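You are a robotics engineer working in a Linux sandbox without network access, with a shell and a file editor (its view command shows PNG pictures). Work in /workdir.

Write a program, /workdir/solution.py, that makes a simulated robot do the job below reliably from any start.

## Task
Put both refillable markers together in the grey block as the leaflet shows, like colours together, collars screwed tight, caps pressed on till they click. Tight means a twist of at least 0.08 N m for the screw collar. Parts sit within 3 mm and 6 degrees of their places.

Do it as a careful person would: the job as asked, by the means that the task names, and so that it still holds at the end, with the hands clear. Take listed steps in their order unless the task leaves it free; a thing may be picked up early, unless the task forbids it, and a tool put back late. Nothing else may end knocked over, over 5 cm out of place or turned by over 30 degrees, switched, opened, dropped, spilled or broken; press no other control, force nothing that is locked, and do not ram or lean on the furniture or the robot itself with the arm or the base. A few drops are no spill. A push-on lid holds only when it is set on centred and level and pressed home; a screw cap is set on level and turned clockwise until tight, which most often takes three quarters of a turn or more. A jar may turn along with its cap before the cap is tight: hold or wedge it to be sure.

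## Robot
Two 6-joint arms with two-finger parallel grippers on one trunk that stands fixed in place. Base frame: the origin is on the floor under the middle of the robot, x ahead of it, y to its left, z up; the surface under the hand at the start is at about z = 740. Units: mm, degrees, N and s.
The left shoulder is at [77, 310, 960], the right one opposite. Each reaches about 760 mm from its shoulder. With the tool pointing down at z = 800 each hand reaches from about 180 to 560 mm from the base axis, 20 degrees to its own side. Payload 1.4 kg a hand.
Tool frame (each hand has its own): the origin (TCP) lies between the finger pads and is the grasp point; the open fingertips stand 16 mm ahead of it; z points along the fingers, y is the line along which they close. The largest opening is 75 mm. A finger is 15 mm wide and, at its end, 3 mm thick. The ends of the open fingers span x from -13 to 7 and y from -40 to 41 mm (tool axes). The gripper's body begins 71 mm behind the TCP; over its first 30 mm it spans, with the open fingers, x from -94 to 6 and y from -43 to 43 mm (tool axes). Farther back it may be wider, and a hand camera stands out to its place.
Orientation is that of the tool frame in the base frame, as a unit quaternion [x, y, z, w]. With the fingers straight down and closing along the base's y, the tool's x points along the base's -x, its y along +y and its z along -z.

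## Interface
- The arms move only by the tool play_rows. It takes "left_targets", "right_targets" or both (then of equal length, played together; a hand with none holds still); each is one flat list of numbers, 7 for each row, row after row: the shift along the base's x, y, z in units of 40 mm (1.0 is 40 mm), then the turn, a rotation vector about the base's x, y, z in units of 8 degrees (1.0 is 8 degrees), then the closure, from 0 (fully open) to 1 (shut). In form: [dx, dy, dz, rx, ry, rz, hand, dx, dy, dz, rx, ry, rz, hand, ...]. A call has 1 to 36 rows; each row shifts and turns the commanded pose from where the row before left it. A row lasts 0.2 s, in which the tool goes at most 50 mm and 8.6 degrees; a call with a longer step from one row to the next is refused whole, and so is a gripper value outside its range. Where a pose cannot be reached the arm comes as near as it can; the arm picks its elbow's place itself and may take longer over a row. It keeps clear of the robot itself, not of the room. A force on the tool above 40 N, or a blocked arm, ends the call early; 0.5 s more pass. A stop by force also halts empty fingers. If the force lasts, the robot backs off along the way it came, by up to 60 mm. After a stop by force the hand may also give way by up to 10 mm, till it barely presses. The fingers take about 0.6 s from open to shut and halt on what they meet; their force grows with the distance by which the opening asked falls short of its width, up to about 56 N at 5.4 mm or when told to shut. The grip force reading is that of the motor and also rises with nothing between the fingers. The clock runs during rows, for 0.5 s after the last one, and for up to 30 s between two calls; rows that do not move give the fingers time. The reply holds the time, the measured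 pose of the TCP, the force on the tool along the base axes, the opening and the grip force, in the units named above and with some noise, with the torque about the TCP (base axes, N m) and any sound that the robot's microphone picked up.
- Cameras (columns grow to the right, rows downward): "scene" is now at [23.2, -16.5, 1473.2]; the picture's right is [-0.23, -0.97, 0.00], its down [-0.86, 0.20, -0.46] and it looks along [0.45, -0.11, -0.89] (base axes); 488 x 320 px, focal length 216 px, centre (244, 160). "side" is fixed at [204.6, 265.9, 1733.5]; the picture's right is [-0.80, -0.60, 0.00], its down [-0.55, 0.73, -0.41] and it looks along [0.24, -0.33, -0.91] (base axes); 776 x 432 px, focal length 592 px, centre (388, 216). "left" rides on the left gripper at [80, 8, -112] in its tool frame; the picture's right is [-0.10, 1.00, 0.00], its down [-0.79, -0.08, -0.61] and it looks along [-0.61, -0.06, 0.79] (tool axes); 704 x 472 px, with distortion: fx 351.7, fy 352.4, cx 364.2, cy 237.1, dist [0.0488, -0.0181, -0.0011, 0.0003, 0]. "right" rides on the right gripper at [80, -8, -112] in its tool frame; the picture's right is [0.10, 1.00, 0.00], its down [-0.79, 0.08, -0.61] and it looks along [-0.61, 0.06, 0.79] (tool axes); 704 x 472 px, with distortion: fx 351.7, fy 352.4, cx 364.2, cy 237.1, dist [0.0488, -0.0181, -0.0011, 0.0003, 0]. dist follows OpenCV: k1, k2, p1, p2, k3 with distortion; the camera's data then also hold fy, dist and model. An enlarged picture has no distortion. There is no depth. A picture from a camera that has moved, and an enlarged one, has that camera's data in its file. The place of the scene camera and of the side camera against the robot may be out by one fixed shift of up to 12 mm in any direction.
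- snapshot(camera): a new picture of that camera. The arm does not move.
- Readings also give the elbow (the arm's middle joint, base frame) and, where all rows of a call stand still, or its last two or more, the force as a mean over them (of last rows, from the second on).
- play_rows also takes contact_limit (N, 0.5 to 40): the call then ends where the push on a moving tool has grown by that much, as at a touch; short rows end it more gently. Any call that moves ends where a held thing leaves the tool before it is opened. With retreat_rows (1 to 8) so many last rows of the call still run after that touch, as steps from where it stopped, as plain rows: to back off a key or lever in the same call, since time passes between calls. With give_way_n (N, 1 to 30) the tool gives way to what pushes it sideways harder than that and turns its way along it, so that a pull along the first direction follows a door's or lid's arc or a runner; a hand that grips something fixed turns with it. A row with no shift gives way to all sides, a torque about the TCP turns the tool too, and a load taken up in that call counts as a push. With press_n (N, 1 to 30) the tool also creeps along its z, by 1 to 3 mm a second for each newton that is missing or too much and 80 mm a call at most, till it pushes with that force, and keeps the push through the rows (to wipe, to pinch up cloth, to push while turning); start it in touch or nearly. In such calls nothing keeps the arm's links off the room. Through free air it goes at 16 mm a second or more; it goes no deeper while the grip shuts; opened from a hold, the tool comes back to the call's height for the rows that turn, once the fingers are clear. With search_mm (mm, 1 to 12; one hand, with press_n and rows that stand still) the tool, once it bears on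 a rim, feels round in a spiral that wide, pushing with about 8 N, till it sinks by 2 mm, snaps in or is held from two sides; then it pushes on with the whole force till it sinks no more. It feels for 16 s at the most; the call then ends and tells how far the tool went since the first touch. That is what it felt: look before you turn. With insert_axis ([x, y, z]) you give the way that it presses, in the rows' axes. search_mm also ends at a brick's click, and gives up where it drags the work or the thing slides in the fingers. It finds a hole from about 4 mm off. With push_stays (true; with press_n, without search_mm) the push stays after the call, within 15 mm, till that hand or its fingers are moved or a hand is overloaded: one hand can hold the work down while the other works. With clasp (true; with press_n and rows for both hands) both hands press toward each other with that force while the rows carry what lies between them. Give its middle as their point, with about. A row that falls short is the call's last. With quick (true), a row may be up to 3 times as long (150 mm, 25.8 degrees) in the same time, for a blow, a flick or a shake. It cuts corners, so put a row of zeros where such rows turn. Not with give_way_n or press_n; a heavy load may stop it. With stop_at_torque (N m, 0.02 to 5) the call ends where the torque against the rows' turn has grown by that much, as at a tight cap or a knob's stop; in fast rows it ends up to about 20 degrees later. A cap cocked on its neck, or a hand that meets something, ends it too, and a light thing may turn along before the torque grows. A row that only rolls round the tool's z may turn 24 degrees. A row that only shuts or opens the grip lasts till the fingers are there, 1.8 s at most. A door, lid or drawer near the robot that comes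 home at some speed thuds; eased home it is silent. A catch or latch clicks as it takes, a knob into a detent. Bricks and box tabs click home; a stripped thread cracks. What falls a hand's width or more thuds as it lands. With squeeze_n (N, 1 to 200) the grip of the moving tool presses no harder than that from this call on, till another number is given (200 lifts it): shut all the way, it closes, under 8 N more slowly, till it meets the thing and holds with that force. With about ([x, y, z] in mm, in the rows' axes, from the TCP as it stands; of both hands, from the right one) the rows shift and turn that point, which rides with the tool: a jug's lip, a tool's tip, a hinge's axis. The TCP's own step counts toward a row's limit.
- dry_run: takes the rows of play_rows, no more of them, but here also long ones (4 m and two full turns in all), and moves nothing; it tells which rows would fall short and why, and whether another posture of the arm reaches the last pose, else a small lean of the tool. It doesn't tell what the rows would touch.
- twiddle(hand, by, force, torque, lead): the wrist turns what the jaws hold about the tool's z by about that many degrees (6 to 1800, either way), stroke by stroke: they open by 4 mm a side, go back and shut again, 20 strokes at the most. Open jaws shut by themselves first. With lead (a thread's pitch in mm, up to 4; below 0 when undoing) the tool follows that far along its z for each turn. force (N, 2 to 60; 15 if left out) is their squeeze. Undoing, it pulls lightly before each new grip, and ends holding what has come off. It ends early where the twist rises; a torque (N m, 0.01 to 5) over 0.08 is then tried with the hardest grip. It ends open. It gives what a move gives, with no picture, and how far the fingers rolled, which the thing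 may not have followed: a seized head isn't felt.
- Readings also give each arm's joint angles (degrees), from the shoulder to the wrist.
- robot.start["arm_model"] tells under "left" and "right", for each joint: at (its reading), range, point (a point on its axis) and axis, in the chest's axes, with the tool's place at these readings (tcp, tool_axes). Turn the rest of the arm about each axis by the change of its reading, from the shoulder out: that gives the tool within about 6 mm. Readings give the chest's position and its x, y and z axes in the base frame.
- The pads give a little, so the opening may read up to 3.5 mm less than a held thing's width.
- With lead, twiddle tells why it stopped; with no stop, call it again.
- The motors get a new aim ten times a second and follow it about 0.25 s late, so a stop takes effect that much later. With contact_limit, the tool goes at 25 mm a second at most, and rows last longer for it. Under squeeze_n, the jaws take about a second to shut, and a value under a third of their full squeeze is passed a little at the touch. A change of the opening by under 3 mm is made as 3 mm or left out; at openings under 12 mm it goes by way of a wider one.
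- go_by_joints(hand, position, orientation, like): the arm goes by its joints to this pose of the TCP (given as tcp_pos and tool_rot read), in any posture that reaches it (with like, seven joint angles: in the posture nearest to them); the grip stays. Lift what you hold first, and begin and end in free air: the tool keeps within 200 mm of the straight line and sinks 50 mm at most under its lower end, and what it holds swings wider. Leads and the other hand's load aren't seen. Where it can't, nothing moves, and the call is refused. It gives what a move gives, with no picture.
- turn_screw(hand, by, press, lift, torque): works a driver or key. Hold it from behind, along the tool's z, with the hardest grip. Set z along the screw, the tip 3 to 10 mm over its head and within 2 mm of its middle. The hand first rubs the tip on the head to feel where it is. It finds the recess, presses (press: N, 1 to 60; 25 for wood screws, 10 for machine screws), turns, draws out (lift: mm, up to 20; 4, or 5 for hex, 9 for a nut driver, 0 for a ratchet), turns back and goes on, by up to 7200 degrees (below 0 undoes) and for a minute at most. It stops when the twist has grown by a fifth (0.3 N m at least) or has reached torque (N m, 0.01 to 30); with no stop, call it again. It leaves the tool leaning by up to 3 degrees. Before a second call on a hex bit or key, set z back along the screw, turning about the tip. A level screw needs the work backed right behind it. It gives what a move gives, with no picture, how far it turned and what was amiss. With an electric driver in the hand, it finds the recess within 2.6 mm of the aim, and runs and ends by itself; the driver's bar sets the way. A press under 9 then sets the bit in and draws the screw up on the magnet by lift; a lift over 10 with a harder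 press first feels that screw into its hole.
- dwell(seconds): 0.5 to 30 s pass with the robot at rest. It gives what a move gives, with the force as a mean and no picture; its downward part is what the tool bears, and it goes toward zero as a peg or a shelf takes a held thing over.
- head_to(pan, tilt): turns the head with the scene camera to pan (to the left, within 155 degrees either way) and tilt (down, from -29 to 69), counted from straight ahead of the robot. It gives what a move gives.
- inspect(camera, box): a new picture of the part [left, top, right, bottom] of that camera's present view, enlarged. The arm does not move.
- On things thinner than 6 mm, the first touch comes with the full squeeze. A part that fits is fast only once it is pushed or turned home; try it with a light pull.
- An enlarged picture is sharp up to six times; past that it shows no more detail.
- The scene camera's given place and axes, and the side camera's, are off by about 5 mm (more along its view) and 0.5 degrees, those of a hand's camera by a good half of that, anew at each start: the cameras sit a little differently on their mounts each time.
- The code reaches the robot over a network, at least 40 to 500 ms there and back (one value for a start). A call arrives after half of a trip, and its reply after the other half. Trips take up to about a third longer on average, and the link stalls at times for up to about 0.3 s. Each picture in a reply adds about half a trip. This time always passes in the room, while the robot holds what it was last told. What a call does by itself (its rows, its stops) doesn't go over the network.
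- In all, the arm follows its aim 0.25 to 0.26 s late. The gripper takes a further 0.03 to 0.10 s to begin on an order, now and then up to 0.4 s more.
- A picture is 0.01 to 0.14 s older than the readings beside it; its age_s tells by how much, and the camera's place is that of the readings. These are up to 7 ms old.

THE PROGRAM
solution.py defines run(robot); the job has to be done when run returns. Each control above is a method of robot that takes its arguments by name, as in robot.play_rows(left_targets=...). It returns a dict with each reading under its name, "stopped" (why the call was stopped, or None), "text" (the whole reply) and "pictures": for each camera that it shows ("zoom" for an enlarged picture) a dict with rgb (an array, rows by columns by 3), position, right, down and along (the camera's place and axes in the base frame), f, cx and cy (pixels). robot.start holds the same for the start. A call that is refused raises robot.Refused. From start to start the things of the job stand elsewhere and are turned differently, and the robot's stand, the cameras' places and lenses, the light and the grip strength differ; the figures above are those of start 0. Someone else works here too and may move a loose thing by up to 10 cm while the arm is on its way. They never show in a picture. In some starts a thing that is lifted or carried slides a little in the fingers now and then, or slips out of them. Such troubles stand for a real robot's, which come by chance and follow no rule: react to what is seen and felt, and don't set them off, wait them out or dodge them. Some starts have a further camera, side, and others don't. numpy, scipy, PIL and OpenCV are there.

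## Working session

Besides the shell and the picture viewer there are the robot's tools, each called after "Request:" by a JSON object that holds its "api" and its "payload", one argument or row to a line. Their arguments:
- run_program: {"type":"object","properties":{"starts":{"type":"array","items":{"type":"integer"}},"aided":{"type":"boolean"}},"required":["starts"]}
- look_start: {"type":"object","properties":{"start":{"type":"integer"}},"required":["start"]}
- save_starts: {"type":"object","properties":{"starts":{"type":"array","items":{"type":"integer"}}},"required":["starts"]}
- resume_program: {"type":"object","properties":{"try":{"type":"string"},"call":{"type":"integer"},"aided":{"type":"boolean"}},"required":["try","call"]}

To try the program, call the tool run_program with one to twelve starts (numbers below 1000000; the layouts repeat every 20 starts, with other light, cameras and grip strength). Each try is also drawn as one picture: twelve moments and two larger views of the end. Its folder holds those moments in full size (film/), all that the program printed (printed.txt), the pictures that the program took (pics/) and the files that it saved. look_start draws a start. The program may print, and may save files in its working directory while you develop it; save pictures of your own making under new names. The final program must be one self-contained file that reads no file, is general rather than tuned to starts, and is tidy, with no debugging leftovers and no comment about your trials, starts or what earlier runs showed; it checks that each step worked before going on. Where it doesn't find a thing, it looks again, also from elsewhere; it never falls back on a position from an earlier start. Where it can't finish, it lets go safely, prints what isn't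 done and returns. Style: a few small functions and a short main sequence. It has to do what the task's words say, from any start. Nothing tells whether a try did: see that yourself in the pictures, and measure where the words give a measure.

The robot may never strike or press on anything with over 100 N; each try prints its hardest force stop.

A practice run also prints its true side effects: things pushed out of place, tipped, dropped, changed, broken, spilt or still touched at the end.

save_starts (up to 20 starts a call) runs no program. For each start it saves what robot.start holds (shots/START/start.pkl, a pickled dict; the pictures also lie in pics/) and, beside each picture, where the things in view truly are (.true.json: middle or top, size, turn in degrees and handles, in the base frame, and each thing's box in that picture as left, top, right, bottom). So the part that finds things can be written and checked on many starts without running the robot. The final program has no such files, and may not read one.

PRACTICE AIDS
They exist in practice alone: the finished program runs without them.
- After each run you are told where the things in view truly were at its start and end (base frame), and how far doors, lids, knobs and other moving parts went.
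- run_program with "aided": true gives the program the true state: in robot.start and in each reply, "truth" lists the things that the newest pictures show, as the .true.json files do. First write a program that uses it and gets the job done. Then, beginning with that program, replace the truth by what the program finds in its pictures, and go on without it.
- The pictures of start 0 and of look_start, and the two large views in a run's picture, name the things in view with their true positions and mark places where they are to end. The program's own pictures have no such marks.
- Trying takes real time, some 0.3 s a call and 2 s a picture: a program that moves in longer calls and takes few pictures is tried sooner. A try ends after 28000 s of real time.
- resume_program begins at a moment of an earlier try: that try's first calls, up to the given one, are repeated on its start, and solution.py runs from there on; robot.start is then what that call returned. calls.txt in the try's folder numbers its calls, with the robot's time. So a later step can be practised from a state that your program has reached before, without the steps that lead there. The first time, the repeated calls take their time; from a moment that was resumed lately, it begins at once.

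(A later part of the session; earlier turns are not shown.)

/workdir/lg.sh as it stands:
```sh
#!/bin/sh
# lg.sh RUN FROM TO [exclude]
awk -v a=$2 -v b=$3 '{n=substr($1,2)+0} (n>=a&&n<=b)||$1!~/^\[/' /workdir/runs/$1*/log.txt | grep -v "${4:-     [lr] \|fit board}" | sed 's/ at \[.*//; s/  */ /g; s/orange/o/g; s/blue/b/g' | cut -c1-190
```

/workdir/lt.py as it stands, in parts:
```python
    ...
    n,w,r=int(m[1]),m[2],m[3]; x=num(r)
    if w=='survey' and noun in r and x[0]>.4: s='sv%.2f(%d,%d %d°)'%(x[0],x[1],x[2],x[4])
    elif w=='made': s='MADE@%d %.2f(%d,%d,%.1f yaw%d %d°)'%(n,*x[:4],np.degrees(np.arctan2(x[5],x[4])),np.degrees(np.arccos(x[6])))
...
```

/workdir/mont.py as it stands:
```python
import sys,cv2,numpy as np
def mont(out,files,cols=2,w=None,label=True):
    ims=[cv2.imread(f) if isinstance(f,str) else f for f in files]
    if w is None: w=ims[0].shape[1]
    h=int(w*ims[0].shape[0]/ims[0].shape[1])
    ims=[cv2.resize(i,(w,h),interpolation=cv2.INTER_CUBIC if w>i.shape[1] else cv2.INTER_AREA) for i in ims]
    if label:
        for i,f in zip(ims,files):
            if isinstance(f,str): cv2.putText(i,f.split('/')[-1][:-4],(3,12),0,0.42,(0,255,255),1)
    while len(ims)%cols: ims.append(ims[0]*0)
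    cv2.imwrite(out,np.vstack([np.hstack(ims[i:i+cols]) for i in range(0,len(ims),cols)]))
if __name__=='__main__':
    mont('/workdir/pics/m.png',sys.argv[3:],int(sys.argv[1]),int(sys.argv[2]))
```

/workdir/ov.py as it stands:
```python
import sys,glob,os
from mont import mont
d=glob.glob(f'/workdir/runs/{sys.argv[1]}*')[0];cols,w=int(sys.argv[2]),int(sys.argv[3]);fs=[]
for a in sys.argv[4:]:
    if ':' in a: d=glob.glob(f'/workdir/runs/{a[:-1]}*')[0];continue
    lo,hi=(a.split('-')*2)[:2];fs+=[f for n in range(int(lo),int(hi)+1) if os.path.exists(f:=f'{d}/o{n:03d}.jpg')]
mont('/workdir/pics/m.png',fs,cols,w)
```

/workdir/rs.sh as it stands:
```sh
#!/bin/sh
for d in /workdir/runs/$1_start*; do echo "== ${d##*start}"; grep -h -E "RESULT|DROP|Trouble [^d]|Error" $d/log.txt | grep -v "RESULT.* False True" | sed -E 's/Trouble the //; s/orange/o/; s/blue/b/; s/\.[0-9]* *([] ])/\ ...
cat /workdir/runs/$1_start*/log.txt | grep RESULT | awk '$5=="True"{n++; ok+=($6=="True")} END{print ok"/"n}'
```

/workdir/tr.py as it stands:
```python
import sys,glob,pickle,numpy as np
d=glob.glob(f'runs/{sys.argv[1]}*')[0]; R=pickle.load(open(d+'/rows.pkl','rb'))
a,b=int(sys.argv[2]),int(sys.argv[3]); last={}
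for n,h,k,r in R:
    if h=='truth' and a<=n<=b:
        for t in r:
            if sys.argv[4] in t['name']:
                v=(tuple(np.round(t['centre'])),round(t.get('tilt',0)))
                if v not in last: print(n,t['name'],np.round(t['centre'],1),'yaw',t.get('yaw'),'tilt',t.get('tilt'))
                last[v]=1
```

```bash
cd /workdir; ./rs.sh 039; python3 lt.py 039_start101 560 720 ring a | cut -c1-900
```

```text
== 101
[55] DROP o barrel False [579 88 905];[221] =True;[356] DROP o valve True [477 127 854];[410] =True;[425] DROP b valve False [ 499 -106 907];[479] =True;[495] DROP o ring True [540 203 813];[547] =True;[567] DROP b ring over [542 -47 873];[617] b marker lost;[623] right arm was stopped;[668] b ring lost;[714] b marker lost;[721] right arm was stopped;[775] b marker lost;[780] b marker lost;[834] b marker lost;[839] b marker lost;[849] =False;[863] DROP o collar True [508 151 822];[1011] =True;[1027] DROP o nib True [476 179 915];[1052] o nib lost;[1089] o nib is out of reach;[1126] o nib is out of reach;[1163] o nib is out of reach;[1200] o nib is out of reach;[1237] o nib is out of reach;[1274] o nib is out of reach;[1278] =False;
== 104
[179] DROP b ball False [524 -98 877];[217] =True;[232] DROP o valve False [497 100 894];[284] =True;[299] DROP b valve False [531 -60 910];[365] right arm was stopped;[502] =True;[518] DROP o ring True [537 203 869];[573] =True;[595] DROP b ring over [546 -47 883];[609] =True;[624] DROP o collar False [542 78 896];[740] o collar does not go in;[781] o collar has slipped;[891] =True;[906] DROP b collar False [ 549 -102 911];[1048] =True;[1063] DROP o nib False [509 108 919];[1194] =True;[1211] DROP b nib False [ 508 -113 937];[1251] right arm was stopped;[1349] =True;[1363] DROP o cap True [612 208 902];[1432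] =True;[1447] DROP b cap False [559 -81 946];[1522] =True;
== 107
[58] DROP o barrel False [571 97 895];[122] =True;[216] DROP b ball False [ 498 -141 864];[265] b ball lost;[288] b ball lost;[388] =True;[446] DROP b valve True [ 464 -121 843];[502] =True;[519] DROP o ring False [532 151 876];[549] left arm was stopped;[610] =True;[627] DROP b ring False [533 -74 873];[673] right arm was stopped;[721] right arm was stopped;[796] right arm was stopped;[854] =True;[869] DROP o collar False [535 70 882];[1009] =True;[1023] DROP b collar True [ 530 -130 878];[1161] =True;[1177] DROP o nib True [466 190 823];[1235] =True;[1252] DROP b nib False [506 -88 924];[1381] =True;[1395] DROP o cap True [607 214 892];[1466] =True;[1480] DROP b cap True [ 601 -210 895];[1552] =True;
== 112
[55] DROP o barrel True [622 137 868];[114] =True;[243] DROP o valve over [553 48 881];[257] =True;[310] DROP o ring False [550 65 879];[338] o ring lost;[370] o ring is out of reach;[402] o ring is out of reach;[434] o ring is out of reach;[466] o ring is out of reach;[498] o ring is out of reach;[530] o ring is out of reach;[534] =False;[607] DROP b collar False [551 -98 885];[747] =True;[763] DROP b nib True [ 482 -179 868];[817] =True;[835] DROP b cap over [548 -41 929];[864] =True;
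== 118
[182] DROP b ball over [557 -49 864];[217] b ball lost;[252] b ball lost;[287] b ball lost;[322] b ball lost;[357] b ball lost;[380] b ball lost;[415] b ball lost;[419] =False;[437] DROP o valve True [485 126 870];[493] =True;[709] DROP o nib True [486 178 850];[769] =True;[789] DROP o cap over [555 37 939];[820] =True;
== 136
[103] DROP b barrel True [ 603 -145 887];[180] =True;[197] DROP o ball False [536 36 869];[211] o ball lost;[235] o ball lost;[261] o ball lost;[286] left arm was stopped;[345] =True;[366] DROP b ball over [537 -53 868];[401] b ball lost;[436] b ball lost;[470] b ball lost;[505] b ball lost;[539] b ball lost;[574] b ball lost;[609] b ball lost;[613] =False;[674] DROP o ring over [538 30 871];[688] =True;[831] DROP o nib False [527 55 911];[960] =True;[975] DROP o cap False [585 148 932];[1045] =True;
40/45
GRIP@560 18.4/3N T(535,-204,769 1°) T(535,-204,873 1°) T(540,-42,876 1°) T(538,-43,868 1°) T(531,-40,855 80°) DROP TROUBLE@567 d
 T(528,-38,854 100°) T(507,-28,779 0°) g[26+25 r0,0,-60] MADE@595 0.69(539,-52,851.8 yaw-45 0°) g[0+39 r0,0,0] p(0.5,-0.6,-22.5) p(0.5,-0.1,-1.2) p(1.6,0.1,-2.2) p(-1.3,0.6,-1.8) p(0.3,0.1,1.1) GRIP@611 20.8/6N TROUBLE@617 er is not where it was
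 down -2>0 STOP the force on the tool passed its limit at 44 N (th TROUBLE@623  right arm was stopped
 down -2>0 sv0.56(527,-32 0°) sv0.42(663,-249 90°) sv0.63(461,224 90°) sv0.49(601,-537 90°) sv0.45(661,-393 90°) g[28+0 r0,0,-40] MADE@668 0.17(473,224,772.8 yaw143 90°) TROUBLE@668 ng is not where it was
 sv0.56(527,-32 0°) sv0.43(669,-249 90°) sv0.50(500,153 90°) sv0.45(601,-507 90°) sv0.48(669,-394 90°) g[27+0 r0,0,-60] MADE@698 0.91(512,-30,786.2 yaw-180 0°) g[0+25 r0,0,-40] p(0.2,-0.2,-21.8) p(0.5,-0.0,0.6) GRIP@708 19.6/3N T(507,-28,792 0°) T(507,-28,875 0°) T(544,-48,877 0°) TROUBLE@714 er is not where it was
 down 0>0 T(349,-62,874 0°) T(352,-62,772 0°)
```

```bash
cd /workdir && sed -i 's/x\[0\]>.4:/x[0]>{"ball":.3,"valve":.29,"ring":.52}.get(noun,.41):/' lt.py; python3 lt.py 039_start112 310 370 ring | cut -c1-600; python3 lt.py 039_start101 1027 1089 nib | cut -c1-600; python3 lt.py 039_start136 197 440 ball | cut -c1-400; python3 lt.py 039_start107 216 388 ball | cut -c1-400; python3 lt.py 039_start118 182 290 ball | cut -c1-400; grep -h -o "heard[^']*" runs/039*/log.txt | sed 's/[0-9.]//g' | sort | uniq -c; python3 ov.py 039_start136 3 520 684 211 235 039_start101: 610 039_start118: 217 039_start107: 265
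```

```text
T(539,105,755 0°) DROP TROUBLE@310 d
 sv0.86(550,107 0°) g[28+0 r0,0,60] MADE@329 0.94(550,105,755.6 yaw180 0°) g[0+25 r0,0,-40] p(2.8,3.3,-17.2) TROUBLE@338 ng is not where it was
 sv0.53(543,112 90°) sv0.71(544,-204 90°) g[33+25 r0,0,39] TROUBLE@370 e ring is out of reach

DROP TROUBLE@1027 d
 sv0.47(477,177 0°) sv0.44(483,172 90°) sv0.42(418,231 90°) sv0.46(582,-58 90°) sv0.48(665,-124 90°) sv0.62(406,-3 90°) g[28+0 r0,0,58] MADE@1052 0.43(405,9,762.7 yaw-30 46°) TROUBLE@1052 ib is not where it was
 sv0.48(477,177 0°) sv0.43(509,157 90°) sv0.42(433,264 90°) sv0.43(435,237 90°) sv0.47(630,-238 90°) sv0.49(665,-124 90°) sv0.45(407,9 90°) g[9+25 r0,0,21] TROUBLE@1089 ge nib is out of reach

T(532,72,780 34°) DROP TROUBLE@197 d
 sv0.59(546,64 0°) sv0.64(546,64 0°) g[0+24 r0,0,-40] TROUBLE@211 ll is not where it was
 sv0.65(546,64 0°) g[26+0 r-3,-16,-21] TROUBLE@235 ll is not where it was
 sv0.65(546,64 0°) g[22+20 r0,-13,0] p(-5.0,0.3,-29.0) TROUBLE@261 ll is not where it was
 sv0.64(546,64 0°) g[0+47 r0,0,-20] p(-8.9,-1.5,-42.1) STOP the force on the tool passed its limit at 50 N (th TROUBLE@286 e left arm was stopped
 sv0.68(546,64 0°) g[30+25 r-6,-13,-49] p(-7.9,0.5,-26.5) p(-0.3,0.2,-1.2) p(-1.3,-0.6,-0.8) p(-0.7,-0.8,-0.6) GRIP@306 10.4/23N T(532,71,793 34°) down 14>0 T(349,62,773 34°) T(351,60,746 35°) g[0+0 r0,0,0] p(7.3,0.7,-25.9) p(1.4,1.6,0.2) p(0.8,-0.6,0.1) GRIP@327 10.9/10N T(352,62,760 37°) T(543,43,781 157°) sv0.58(465,-240 0°) g[0+0 r0,0,0] p(-0.3,3.0,-24.2) p(-3.2,0.3,-2.2) p(-0.7,-0.3,0.2) GRIP
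 sv0.36(415,-553 0°) sv0.37(415,-553 0°) sv0.35(415,-553 0°) sv0.36(415,-553 0°) g[0+0 r0,0,0] TROUBLE@401 ll is not where it was
 sv0.34(416,-553 0°) sv0.37(416,-553 0°) g[0+0 r0,0,-20] TROUBLE@436 ll is not where it was

T(673,-173,749 40°) DROP TROUBLE@216 d
 T(678,-170,746 71°) sv0.49(661,-161 0°) g[30+14 r-6,-13,-49] p(-2.7,-1.4,-27.9) TROUBLE@265 ll is not where it was
 sv0.34(659,-159 0°) sv0.35(421,-561 0°) g[0+0 r0,0,0] TROUBLE@288 ll is not where it was
 sv0.35(659,-159 0°) g[25+14 r0,-2,-30] p(3.1,-6.1,-20.4) p(2.8,2.7,-0.3) p(-1.2,-2.5,1.0) p(5.3,3.1,-0.4) p(-3.1,-2.6,-0.3) p(3.4,0.9,0.8) T(677,-171,749 68°) GRIP@347 10.8/11N T(678,-171,761 68°) down 3>0 T(348,-63,775 68°) T(348,-62,750 68°) T(348,-62,746 68°) g[0+0 r0,0,0] p(2.2,-1.1,-25.6) p(1.3,0.9,-0.1) p(-0.4,-0.0,0.1) GRIP@370 11.0/7N T(349,-63,761 68°) T(541,-46,781 68°)
T(541,-45,781 0°) DROP TROUBLE@182 d
 sv0.31(413,-543 0°) g[0+0 r0,0,0] TROUBLE@217 ll is not where it was
 sv0.31(413,-538 0°) g[0+0 r0,0,-20] TROUBLE@252 ll is not where it was
 sv0.31(410,-543 0°) g[0+0 r0,0,20] TROUBLE@287 ll is not where it was

      7 heard: snap
     21 heard: thud
```

View /workdir/pics/m.png

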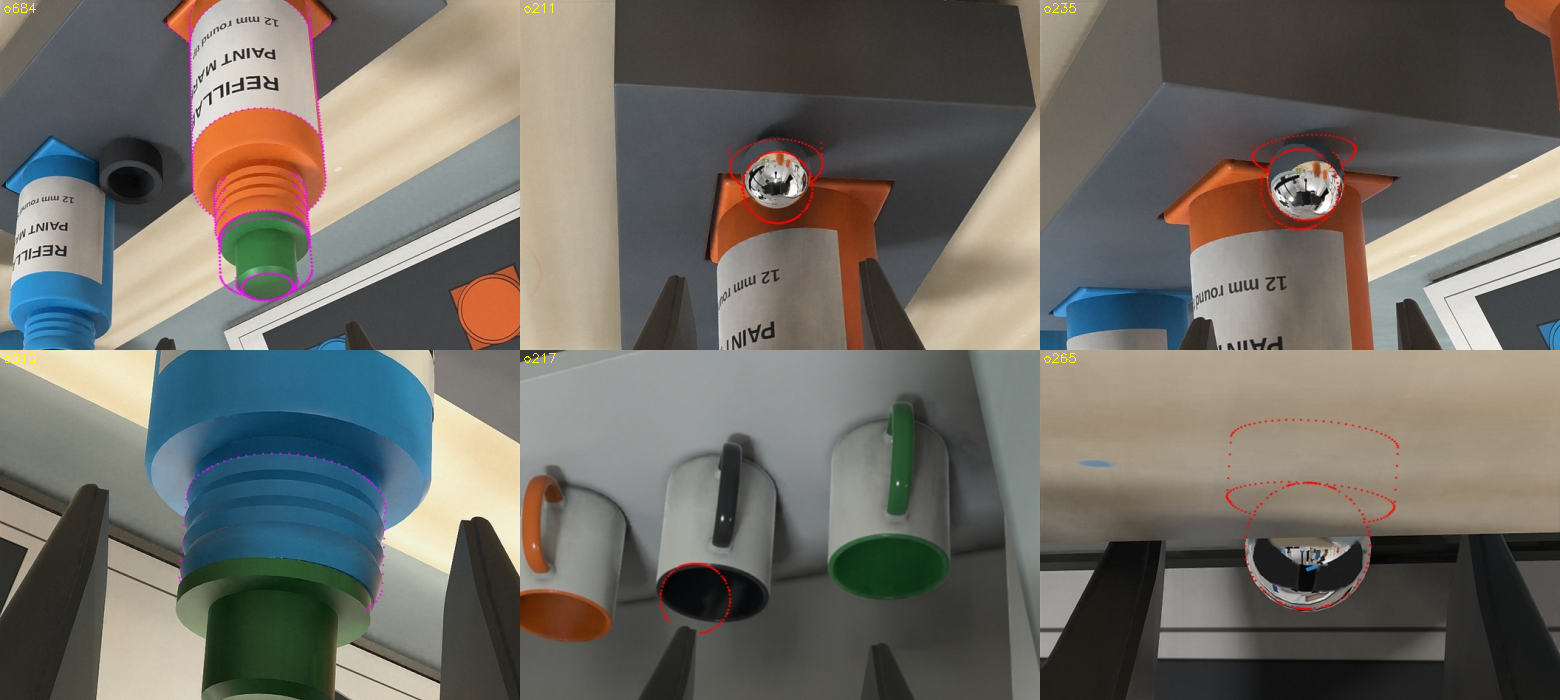

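```bash
cd /workdir && for r in "136 211 235 261 401 436" "107 265 288" "118 217 252 287"; do set -- $r; s=$1; shift; for n in $@; do echo -n "$s/$n: "; grep -E "^\[$n\] +(fit|far) [a-z]*_ball q" runs/039_start$s/log.txt | awk '{printf "%s ",$5}'; done; echo; done; python3 lt.py 039_start107 627 854 ring | cut -c1-520; python3 lt.py 039_start107 519 549 ring; python3 lt.py 039_start104 299 365 valve;  python3 lt.py 039_start104 1211 1251 nib; python3 lt.py 039_start104 624 800 collar; ./lg.sh 039_start104 650 700 'learn\| fit \| far \|sight\|     [lr] ' | cut -c1-90 | head -24
```

```text
136/211: 0.35 0.00 136/235: 0.36 0.00 136/261: 0.41 0.48 136/401: 0.31 0.28 136/436: 0.17 0.43 
107/265: 0.47 0.35 107/288: 0.09 0.31 
118/217: 0.33 0.38 118/252: 0.19 0.36 118/287: 0.12 0.28 
T(565,-95,760 90°) DROP TROUBLE@627 d
 sv0.82(560,-93 90°) g[35+0 r0,0,-39] MADE@659 0.94(561,-93,761.9 yaw110 90°) g[51+44 r53,27,-88] p(21.8,-2.2,-20.4) p(13.8,-4.3,-13.9) p(12.0,-4.2,-13.6) STOP the force on the tool passed its limit at 40 N (th TROUBLE@673  right arm was stopped
 sv0.83(560,-93 90°) g[35+0 r0,0,-39] MADE@707 0.95(560,-93,762.4 yaw109 90°) g[39+50 r-17,1,76] p(5.4,4.2,-29.9) p(-0.5,1.4,-0.5) T(572,-93,761 90°) GRIP@720 20.0/2N STOP the held thing left the tool; the commanded pose i TROUBLE@721  right arm was stopped
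 sv0.70(568,-80 90°) g[25+0 r0,0,39] MADE@746 0.93(570,-89,762.1 yaw109 90°) g[39+24 r-16,2,75] p(5.1,6.4,-33.0) p(-0.2,1.1,-0.3) GRIP@759 19.0/4N T(571,-92,771 90°) down 77>90 T(320,-276,775 89°) T(320,-277,751 89°) T(318,-271,750 90°) g[28+0 r0,0,60] MADE@785 0.93(305,-263,752.5 yaw16 90°) g[24+0 r0,61,-2] p(26.4,0.8,-11.8) p(-0.3,0.7,0.8) GRIP@795 17.0/33N STOP the held thing left the tool; the commanded pose i TROUBLE@796  right arm was stopped
 down 27>6 T(345,-62,774 173°) T(348,-60,748 172°) T(347,-61,745 180°) sv0.55(463,-218 90°) sv0.90(337,-53 0°) g[25+0 r-16,28,58] MADE@823 0.94(343,-53,741.0 yaw-135 0°) g[0+0 r0,0,0] p(0.3,-0.2,-21.5) p(0.1,0.1,0.6) GRIP@833 19.0/2N T(348,-62,759 180°)
T(540,185,755 0°) DROP TROUBLE@519 d
 sv0.95(535,194 0°) g[28+0 r0,0,60] MADE@538 0.94(535,192,752.2 yaw153 0°) g[0+0 r0,0,0] p(0.7,-1.5,-21.2) p(0.5,0.3,-0.5) GRIP@548 17.5/9N STOP the held thing left the tool; the commanded pose i TROUBLE@549 e left arm was stopped

T(529,-75,785 78°) DROP TROUBLE@299 d
 T(530,-112,760 81°) sv0.53(520,-107 81°) g[28+0 r0,0,-61] MADE@318 0.89(521,-107,771.3 yaw-28 80°) g[48+20 r8,5,-60] p(4.9,-3.3,-32.6) p(-0.8,1.2,-0.5) GRIP@328 14.8/12N T(530,-111,772 81°) down 71>81 T(321,-273,774 85°) T(320,-273,750 85°) g[26+0 r0,0,-59] MADE@351 0.89(309,-279,761.7 yaw15 80°) g[23+0 r0,62,1] p(21.3,-2.3,-12.4) p(-0.0,-0.8,-0.2) T(318,-270,750 81°) GRIP@361 20.0/11N T(319,-270,763 81°) down 18>0 T(320,-270,799 73°) T(362,-109,750 80°) STOP the held thing left the tool; the commanded pose i TROUBLE@365  right arm was stopped

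T(516,-124,756 90°) DROP TROUBLE@1211 d
 sv0.58(504,-129 90°) g[17+0 r0,0,-60] MADE@1232 0.73(504,-128,769.0 yaw10 90°) g[33+0 r8,16,-19] p(8.2,-0.6,-24.0) p(-1.9,3.0,-1.3) p(-1.3,1.8,-0.8) GRIP@1245 8.5/14N T(515,-122,767 91°) down 71>90 T(321,-279,745 92°) STOP the held thing left the tool; the commanded pose i TROUBLE@1251  right arm was stopped

T(539,109,771 0°) DROP TROUBLE@624 d
 sv0.76(541,106 0°) g[28+0 r0,0,-60] MADE@643 0.94(541,107,764.1 yaw-180 0°) g[0+0 r0,0,-20] p(0.9,1.1,-43.8) p(-1.3,-0.2,-0.4) GRIP@653 26.6/21N T(538,110,784 0°) TROUBLE@740  collar does not go in
 down 4>0 T(349,62,791 2°) T(348,62,765 2°) T(345,63,761 0°) sv0.77(343,58 0°) g[26+0 r16,28,-58] MADE@768 0.92(347,58,754.1 yaw0 0°) g[0+0 r0,0,0] p(0.0,1.3,-48.7) p(0.1,-0.2,-1.6) p(-0.3,0.3,-0.5) GRIP@780 26.5/22N T(344,64,774 0°) TROUBLE@781 nge collar has slipped

[650] pick o collar [ 0.89 1.14 -43.77]
[652] pick o collar [-1.33 -0.18 -0.37]
[653] grip o collar 26.6 21.8
[655] hold [ -0.7 0.04 0.05 -0.21 -0.03 135.74]
[659] hold [ -0.69 0.07 -0.04 0.22 0.08 135.74]
[659] joint o collar [ -1.7 -0.91 114.31 0.33 0.01 97.1 ]
[662] hold [ -0.73 0.07 -0.02 0.31 0.04 135.74]
[662] joint o collar [ 0.19 0.99 101.18 0.27 0.47 97.22]
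[664] hold [ -0.74 0.09 -0.04 0.31 0.04 135.74]
[664] joint o collar [-0.8 1.04 96.14 0.21 0.26 97.14]
[664] line o collar [ 1.26 -0.71 2.36 0.05 -0.29 0.18]
[666] hold [ -0.72 0.09 -0.02 0.35 0.04 135.74]
[666] joint o collar [-0.23 0.55 97.67 0.15 -0.02 97.53]
[666] line o collar [ 0.68 -0.22 0.83 -0.1 -0.08 -0.24]
[668] hold [ -0.71 0.1 -0.04 0.34 0.03 135.74]
[668] joint o collar [ 0.61 0.58 98.46 0.04 -0.08 97.6 ]
[668] line o collar [-0.16 -0.26 0.04 -0.08 0.02 -0.29]
[670] hold [ -0.72 0.09 -0.04 0.32 0.01 135.74]
[670] joint o collar [ 1.03 0.21 94.68 -0.2 -0.14 97.57]
[670] rub o collar
[672] hold [ -0.72 0.08 -0.03 0.31 -0.01 135.74]
[672] joint o collar [ 0.31 -0.11 92.15 -0.25 -0.24 97.08]
[674] hold [ -0.63 0.08 -0.05 0.32 0.02 135.74]
[674] joint o collar [ 2.71 -2.48 86.47 -1.65 -0.19 97. ]
```

```bash
cd /workdir && ./lg.sh 039_start104 673 740 'learn\| fit \| far \|sight\|     [lr] \|hold\|line\|rub' | sed 's/joint o collar//' | sed -E 's/(\.[0-9])[0-9]/\1/g' | cut -c1-50 | tr '\n' ' '; echo; python3 tr.py 039_start104 573 891 ring | cut -c1-70; python3 tr.py 039_start104 660 740 collar | cut -c1-70 | tr '\n' ' ' | sed 's/screw collar//g; s/yaw [-0-9.]*//g'; python3 ov.py 039_start104 4 400 668 674 676 690
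```

```text
[674]  [ 2.7 -2.4 86.4 -1.6 -0.1 97. ] [676]  [ 2.4 -2.1 85.9 -0.3 0.3 97.2] [676] TROUBLE the o collar caught 81.5 [678]  [-1.7 1.9 94.6 0.9 0.4 97.2] [680]  [ 2.2 3.0 96.6 -0.2 -0.0 97.6] [682]  [-1.5 0.6 96.9 0.3 0.1 97.2] [684]  [-0.8 1.6 97.1 0.2 0.0 97.3] [686]  [ 0.0 0.8 97.5 0.1 0.0 97.4 ] [688]  [ 0.3 0.3 93.7 -0.3 0.0 97.4] [690]  [ 0.9 0.0 85.8 -0.2 0.0 97.4] [692]  [ 1.8 -0.7 85.0 0.9 -0.0 97.4] [692] TROUBLE the o collar caught 81.5 [694]  [ 0.3 1.4 96.9 0.4 -0.1 97.0] [696]  [-0.5 0.3 96.7 0.6 0.1 97.0] [698]  [-0.7 0.7 96.0 0.2 0.5 97.4] [700]  [-0.5 0.1 97.1 0.2 0.3 97.1] [702]  [ 0.1 0.0 98.1 0.1 0.2 97.2 ] [704]  [-0.3 1.5 89.9 -0.0 0.0 97.5] [706]  [ 2.1 -0.8 85.2 -0.6 -0.1 97.5] [708]  [ 2.1 -0.9 85.0 0.0 -0.1 97.2] [708] TROUBLE the o collar caught 81.5 [710]  [-0.7 1.2 95.7 0.2 0.2 97.2 ] [712]  [-1.7 2.4 96.1 0.6 0.2 97.2] [714]  [-1.6 1.6 96.5 0.2 -0.0 97.6] [716]  [-1.0 2.0 99.2 0.2 -0.0 97.5] [718]  [-1.9 1.9 97.3 0.0 0.3 97.6] [720]  [-0.6 1.3 99.0 -0.2 0.3 97.5] [722]  [-0.2 1.2 93.0 -0.0 0.0 97.5 ] [724]  [ 1.8 -0.7 85.2 -0.5 -0.0 97.2] [726]  [ 2.0 -1.0 84.9 -0.4 -0.0 97.1] [726] TROUBLE the o collar caught 81.5 [728]  [-1.3 1.0 95.7 0.5 0.1 97.0] [730]  [-1.2 1.3 95.9 0.2 -0.1 97.0] [732]  [-1.0 2.0 97.2 0.2 0.2 97.3] [734]  [-0.5 0.2 98.0 0.1 0.2 97.3] [736]  [-0.1 0.0 92.5 0.0 0.2 97.3] [738]  [ 1.8 -0.9 85.1 -0.5 0.0 97.3] [740]  [ 1.9 -1.1 84.5 -0.4 0.0 97.4] [740] TROUBLE the o collar caught 81.5 [740] Trouble the o collar does not go in [740] saved 
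573 foam ring [541.  46. 850.] yaw -109.0 tilt 0
573 foam ring [ 535. -205.  755.] yaw -90.0 tilt 0
589 foam ring [ 535. -206.  768.] yaw -90.0 tilt 0
591 foam ring [ 535. -206.  875.] yaw -90.0 tilt 0
592 foam ring [541. -43. 877.] yaw -73.0 tilt 0
594 foam ring [541. -44. 872.] yaw -73.0 tilt 0
595 foam ring [541. -44. 850.] yaw -72.0 tilt 0
671 foam ring [542.  44. 853.] yaw -110.0 tilt 0
673 foam ring [543.  43. 850.] yaw -110.0 tilt 1
675 foam ring [542.  44. 850.] yaw -110.0 tilt 0
677 foam ring [538.  49. 856.] yaw -109.0 tilt 2
679 foam ring [541.  47. 861.] yaw -109.0 tilt 1
681 foam ring [538.  46. 861.] yaw -109.0 tilt 1
683 foam ring [539.  47. 861.] yaw -109.0 tilt 1
685 foam ring [539.  47. 862.] yaw -109.0 tilt 1
687 foam ring [540.  46. 857.] yaw -109.0 tilt 3
689 foam ring [540.  46. 850.] yaw -109.0 tilt 2
693 foam ring [540.  47. 861.] yaw -110.0 tilt 2
695 foam ring [539.  46. 861.] yaw -110.0 tilt 2
697 foam ring [539.  47. 860.] yaw -109.0 tilt 2
698 foam ring [539.  47. 860.] yaw -109.0 tilt 3
699 foam ring [540.  46. 861.] yaw -110.0 tilt 3
701 foam ring [540.  46. 862.] yaw -110.0 tilt 3
703 foam ring [540.  47. 854.] yaw -110.0 tilt 3
705 foam ring [542.  46. 850.] yaw -110.0 tilt 3
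707 foam ring [542.  45. 850.] yaw -110.0 tilt 2
711 foam ring [538.  48. 861.] yaw -110.0 tilt 2
713 foam ring [538.  47. 861.] yaw -109.0 tilt 2
715 foam ring [539.  48. 863.] yaw -110.0 tilt 2
717 foam ring [538.  47. 861.] yaw -110.0 tilt 3
719 foam ring [540.  47. 863.] yaw -110.0 tilt 3
721 foam ring [540.  47. 857.] yaw -110.0 tilt 3
723 foam ring [542.  45. 850.] yaw -110.0 tilt 3
727 foam ring [538.  47. 860.] yaw -110.0 tilt 2
731 foam ring [539.  48. 862.] yaw -110.0 tilt 3
733 foam ring [539.  46. 863.] yaw -111.0 tilt 3
742 foam ring [539.  46. 872.] yaw -111.0 tilt 2
743 foam ring [539.  46. 855.] yaw -113.0 tilt 22
787 foam ring [539.  46. 855.] yaw -112.0 tilt 21
790 foam ring [541.  45. 850.] yaw -112.0 tilt 0
796 foam ring [540.  45. 850.] yaw -112.0 tilt 0
810 foam ring [541.  45. 850.] yaw -114.0 tilt 1
819 foam ring [540.  45. 850.] yaw -113.0 tilt 1
824 foam ring [540.  43. 850.] yaw -113.0 tilt 0
825 foam ring [541.  43. 850.] yaw -113.0 tilt 0
826 foam ring [541.  44. 850.] yaw -112.0 tilt 0
836 foam ring [540.  44. 850.] yaw -110.0 tilt 0
849 foam ring [540.  45. 852.] yaw -111.0 tilt 0
854 foam ring [540.  44. 850.] yaw -108.0 tilt 1
856 foam ring [540.  46. 850.] yaw -110.0 tilt 0
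860 foam ring [541.  44. 850.] yaw -110.0 tilt 1
885 foam ring [541.  46. 850.] yaw -106.0 tilt 1
660  [541.  46. 881.]  tilt 0 660  [ 544. -138.  771.]  tilt 0 661  [541.  46. 881.]  tilt 1 663  [540.  46. 875.]  tilt 0 665  [540.  45. 877.]  tilt 0 667  [541.  46. 878.]  tilt 0 669  [541.  45. 874.]  tilt 0 671  [541.  45. 872.]  tilt 0 673  [544.  42. 867.]  tilt 2 675  [543.  43. 866.]  tilt 1 677  [539.  48. 873.]  tilt 1 679  [542.  46. 877.]  tilt 1 681  [539.  45. 877.]  tilt 0 683  [540.  46. 877.]  tilt 0 685  [540.  46. 878.]  tilt 0 687  [541.  45. 873.]  tilt 1 689  [541.  45. 866.]  tilt 1 691  [542.  44. 865.]  tilt 1 693  [541.  46. 876.]  tilt 0 693  [ 545. -138.  771.]  tilt 0 695  [540.  45. 876.]  tilt 0 697  [540.  46. 875.]  tilt 1 701  [541.  44. 877.]  tilt 0 703  [541.  46. 869.]  tilt 0 705  [543.  45. 866.]  tilt 1 707  [542.  44. 865.]  tilt 0 711  [539.  47. 876.]  tilt 0 713  [539.  46. 876.]  tilt 0 719  [541.  46. 878.]  tilt 1 721  [541.  46. 872.]  tilt 0 723  [543.  44. 865.]  tilt 1 727  [539.  46. 875.]  tilt 0 731  [540.  47. 877.]  tilt 0 733  [540.  45. 878.]  tilt 0 
```

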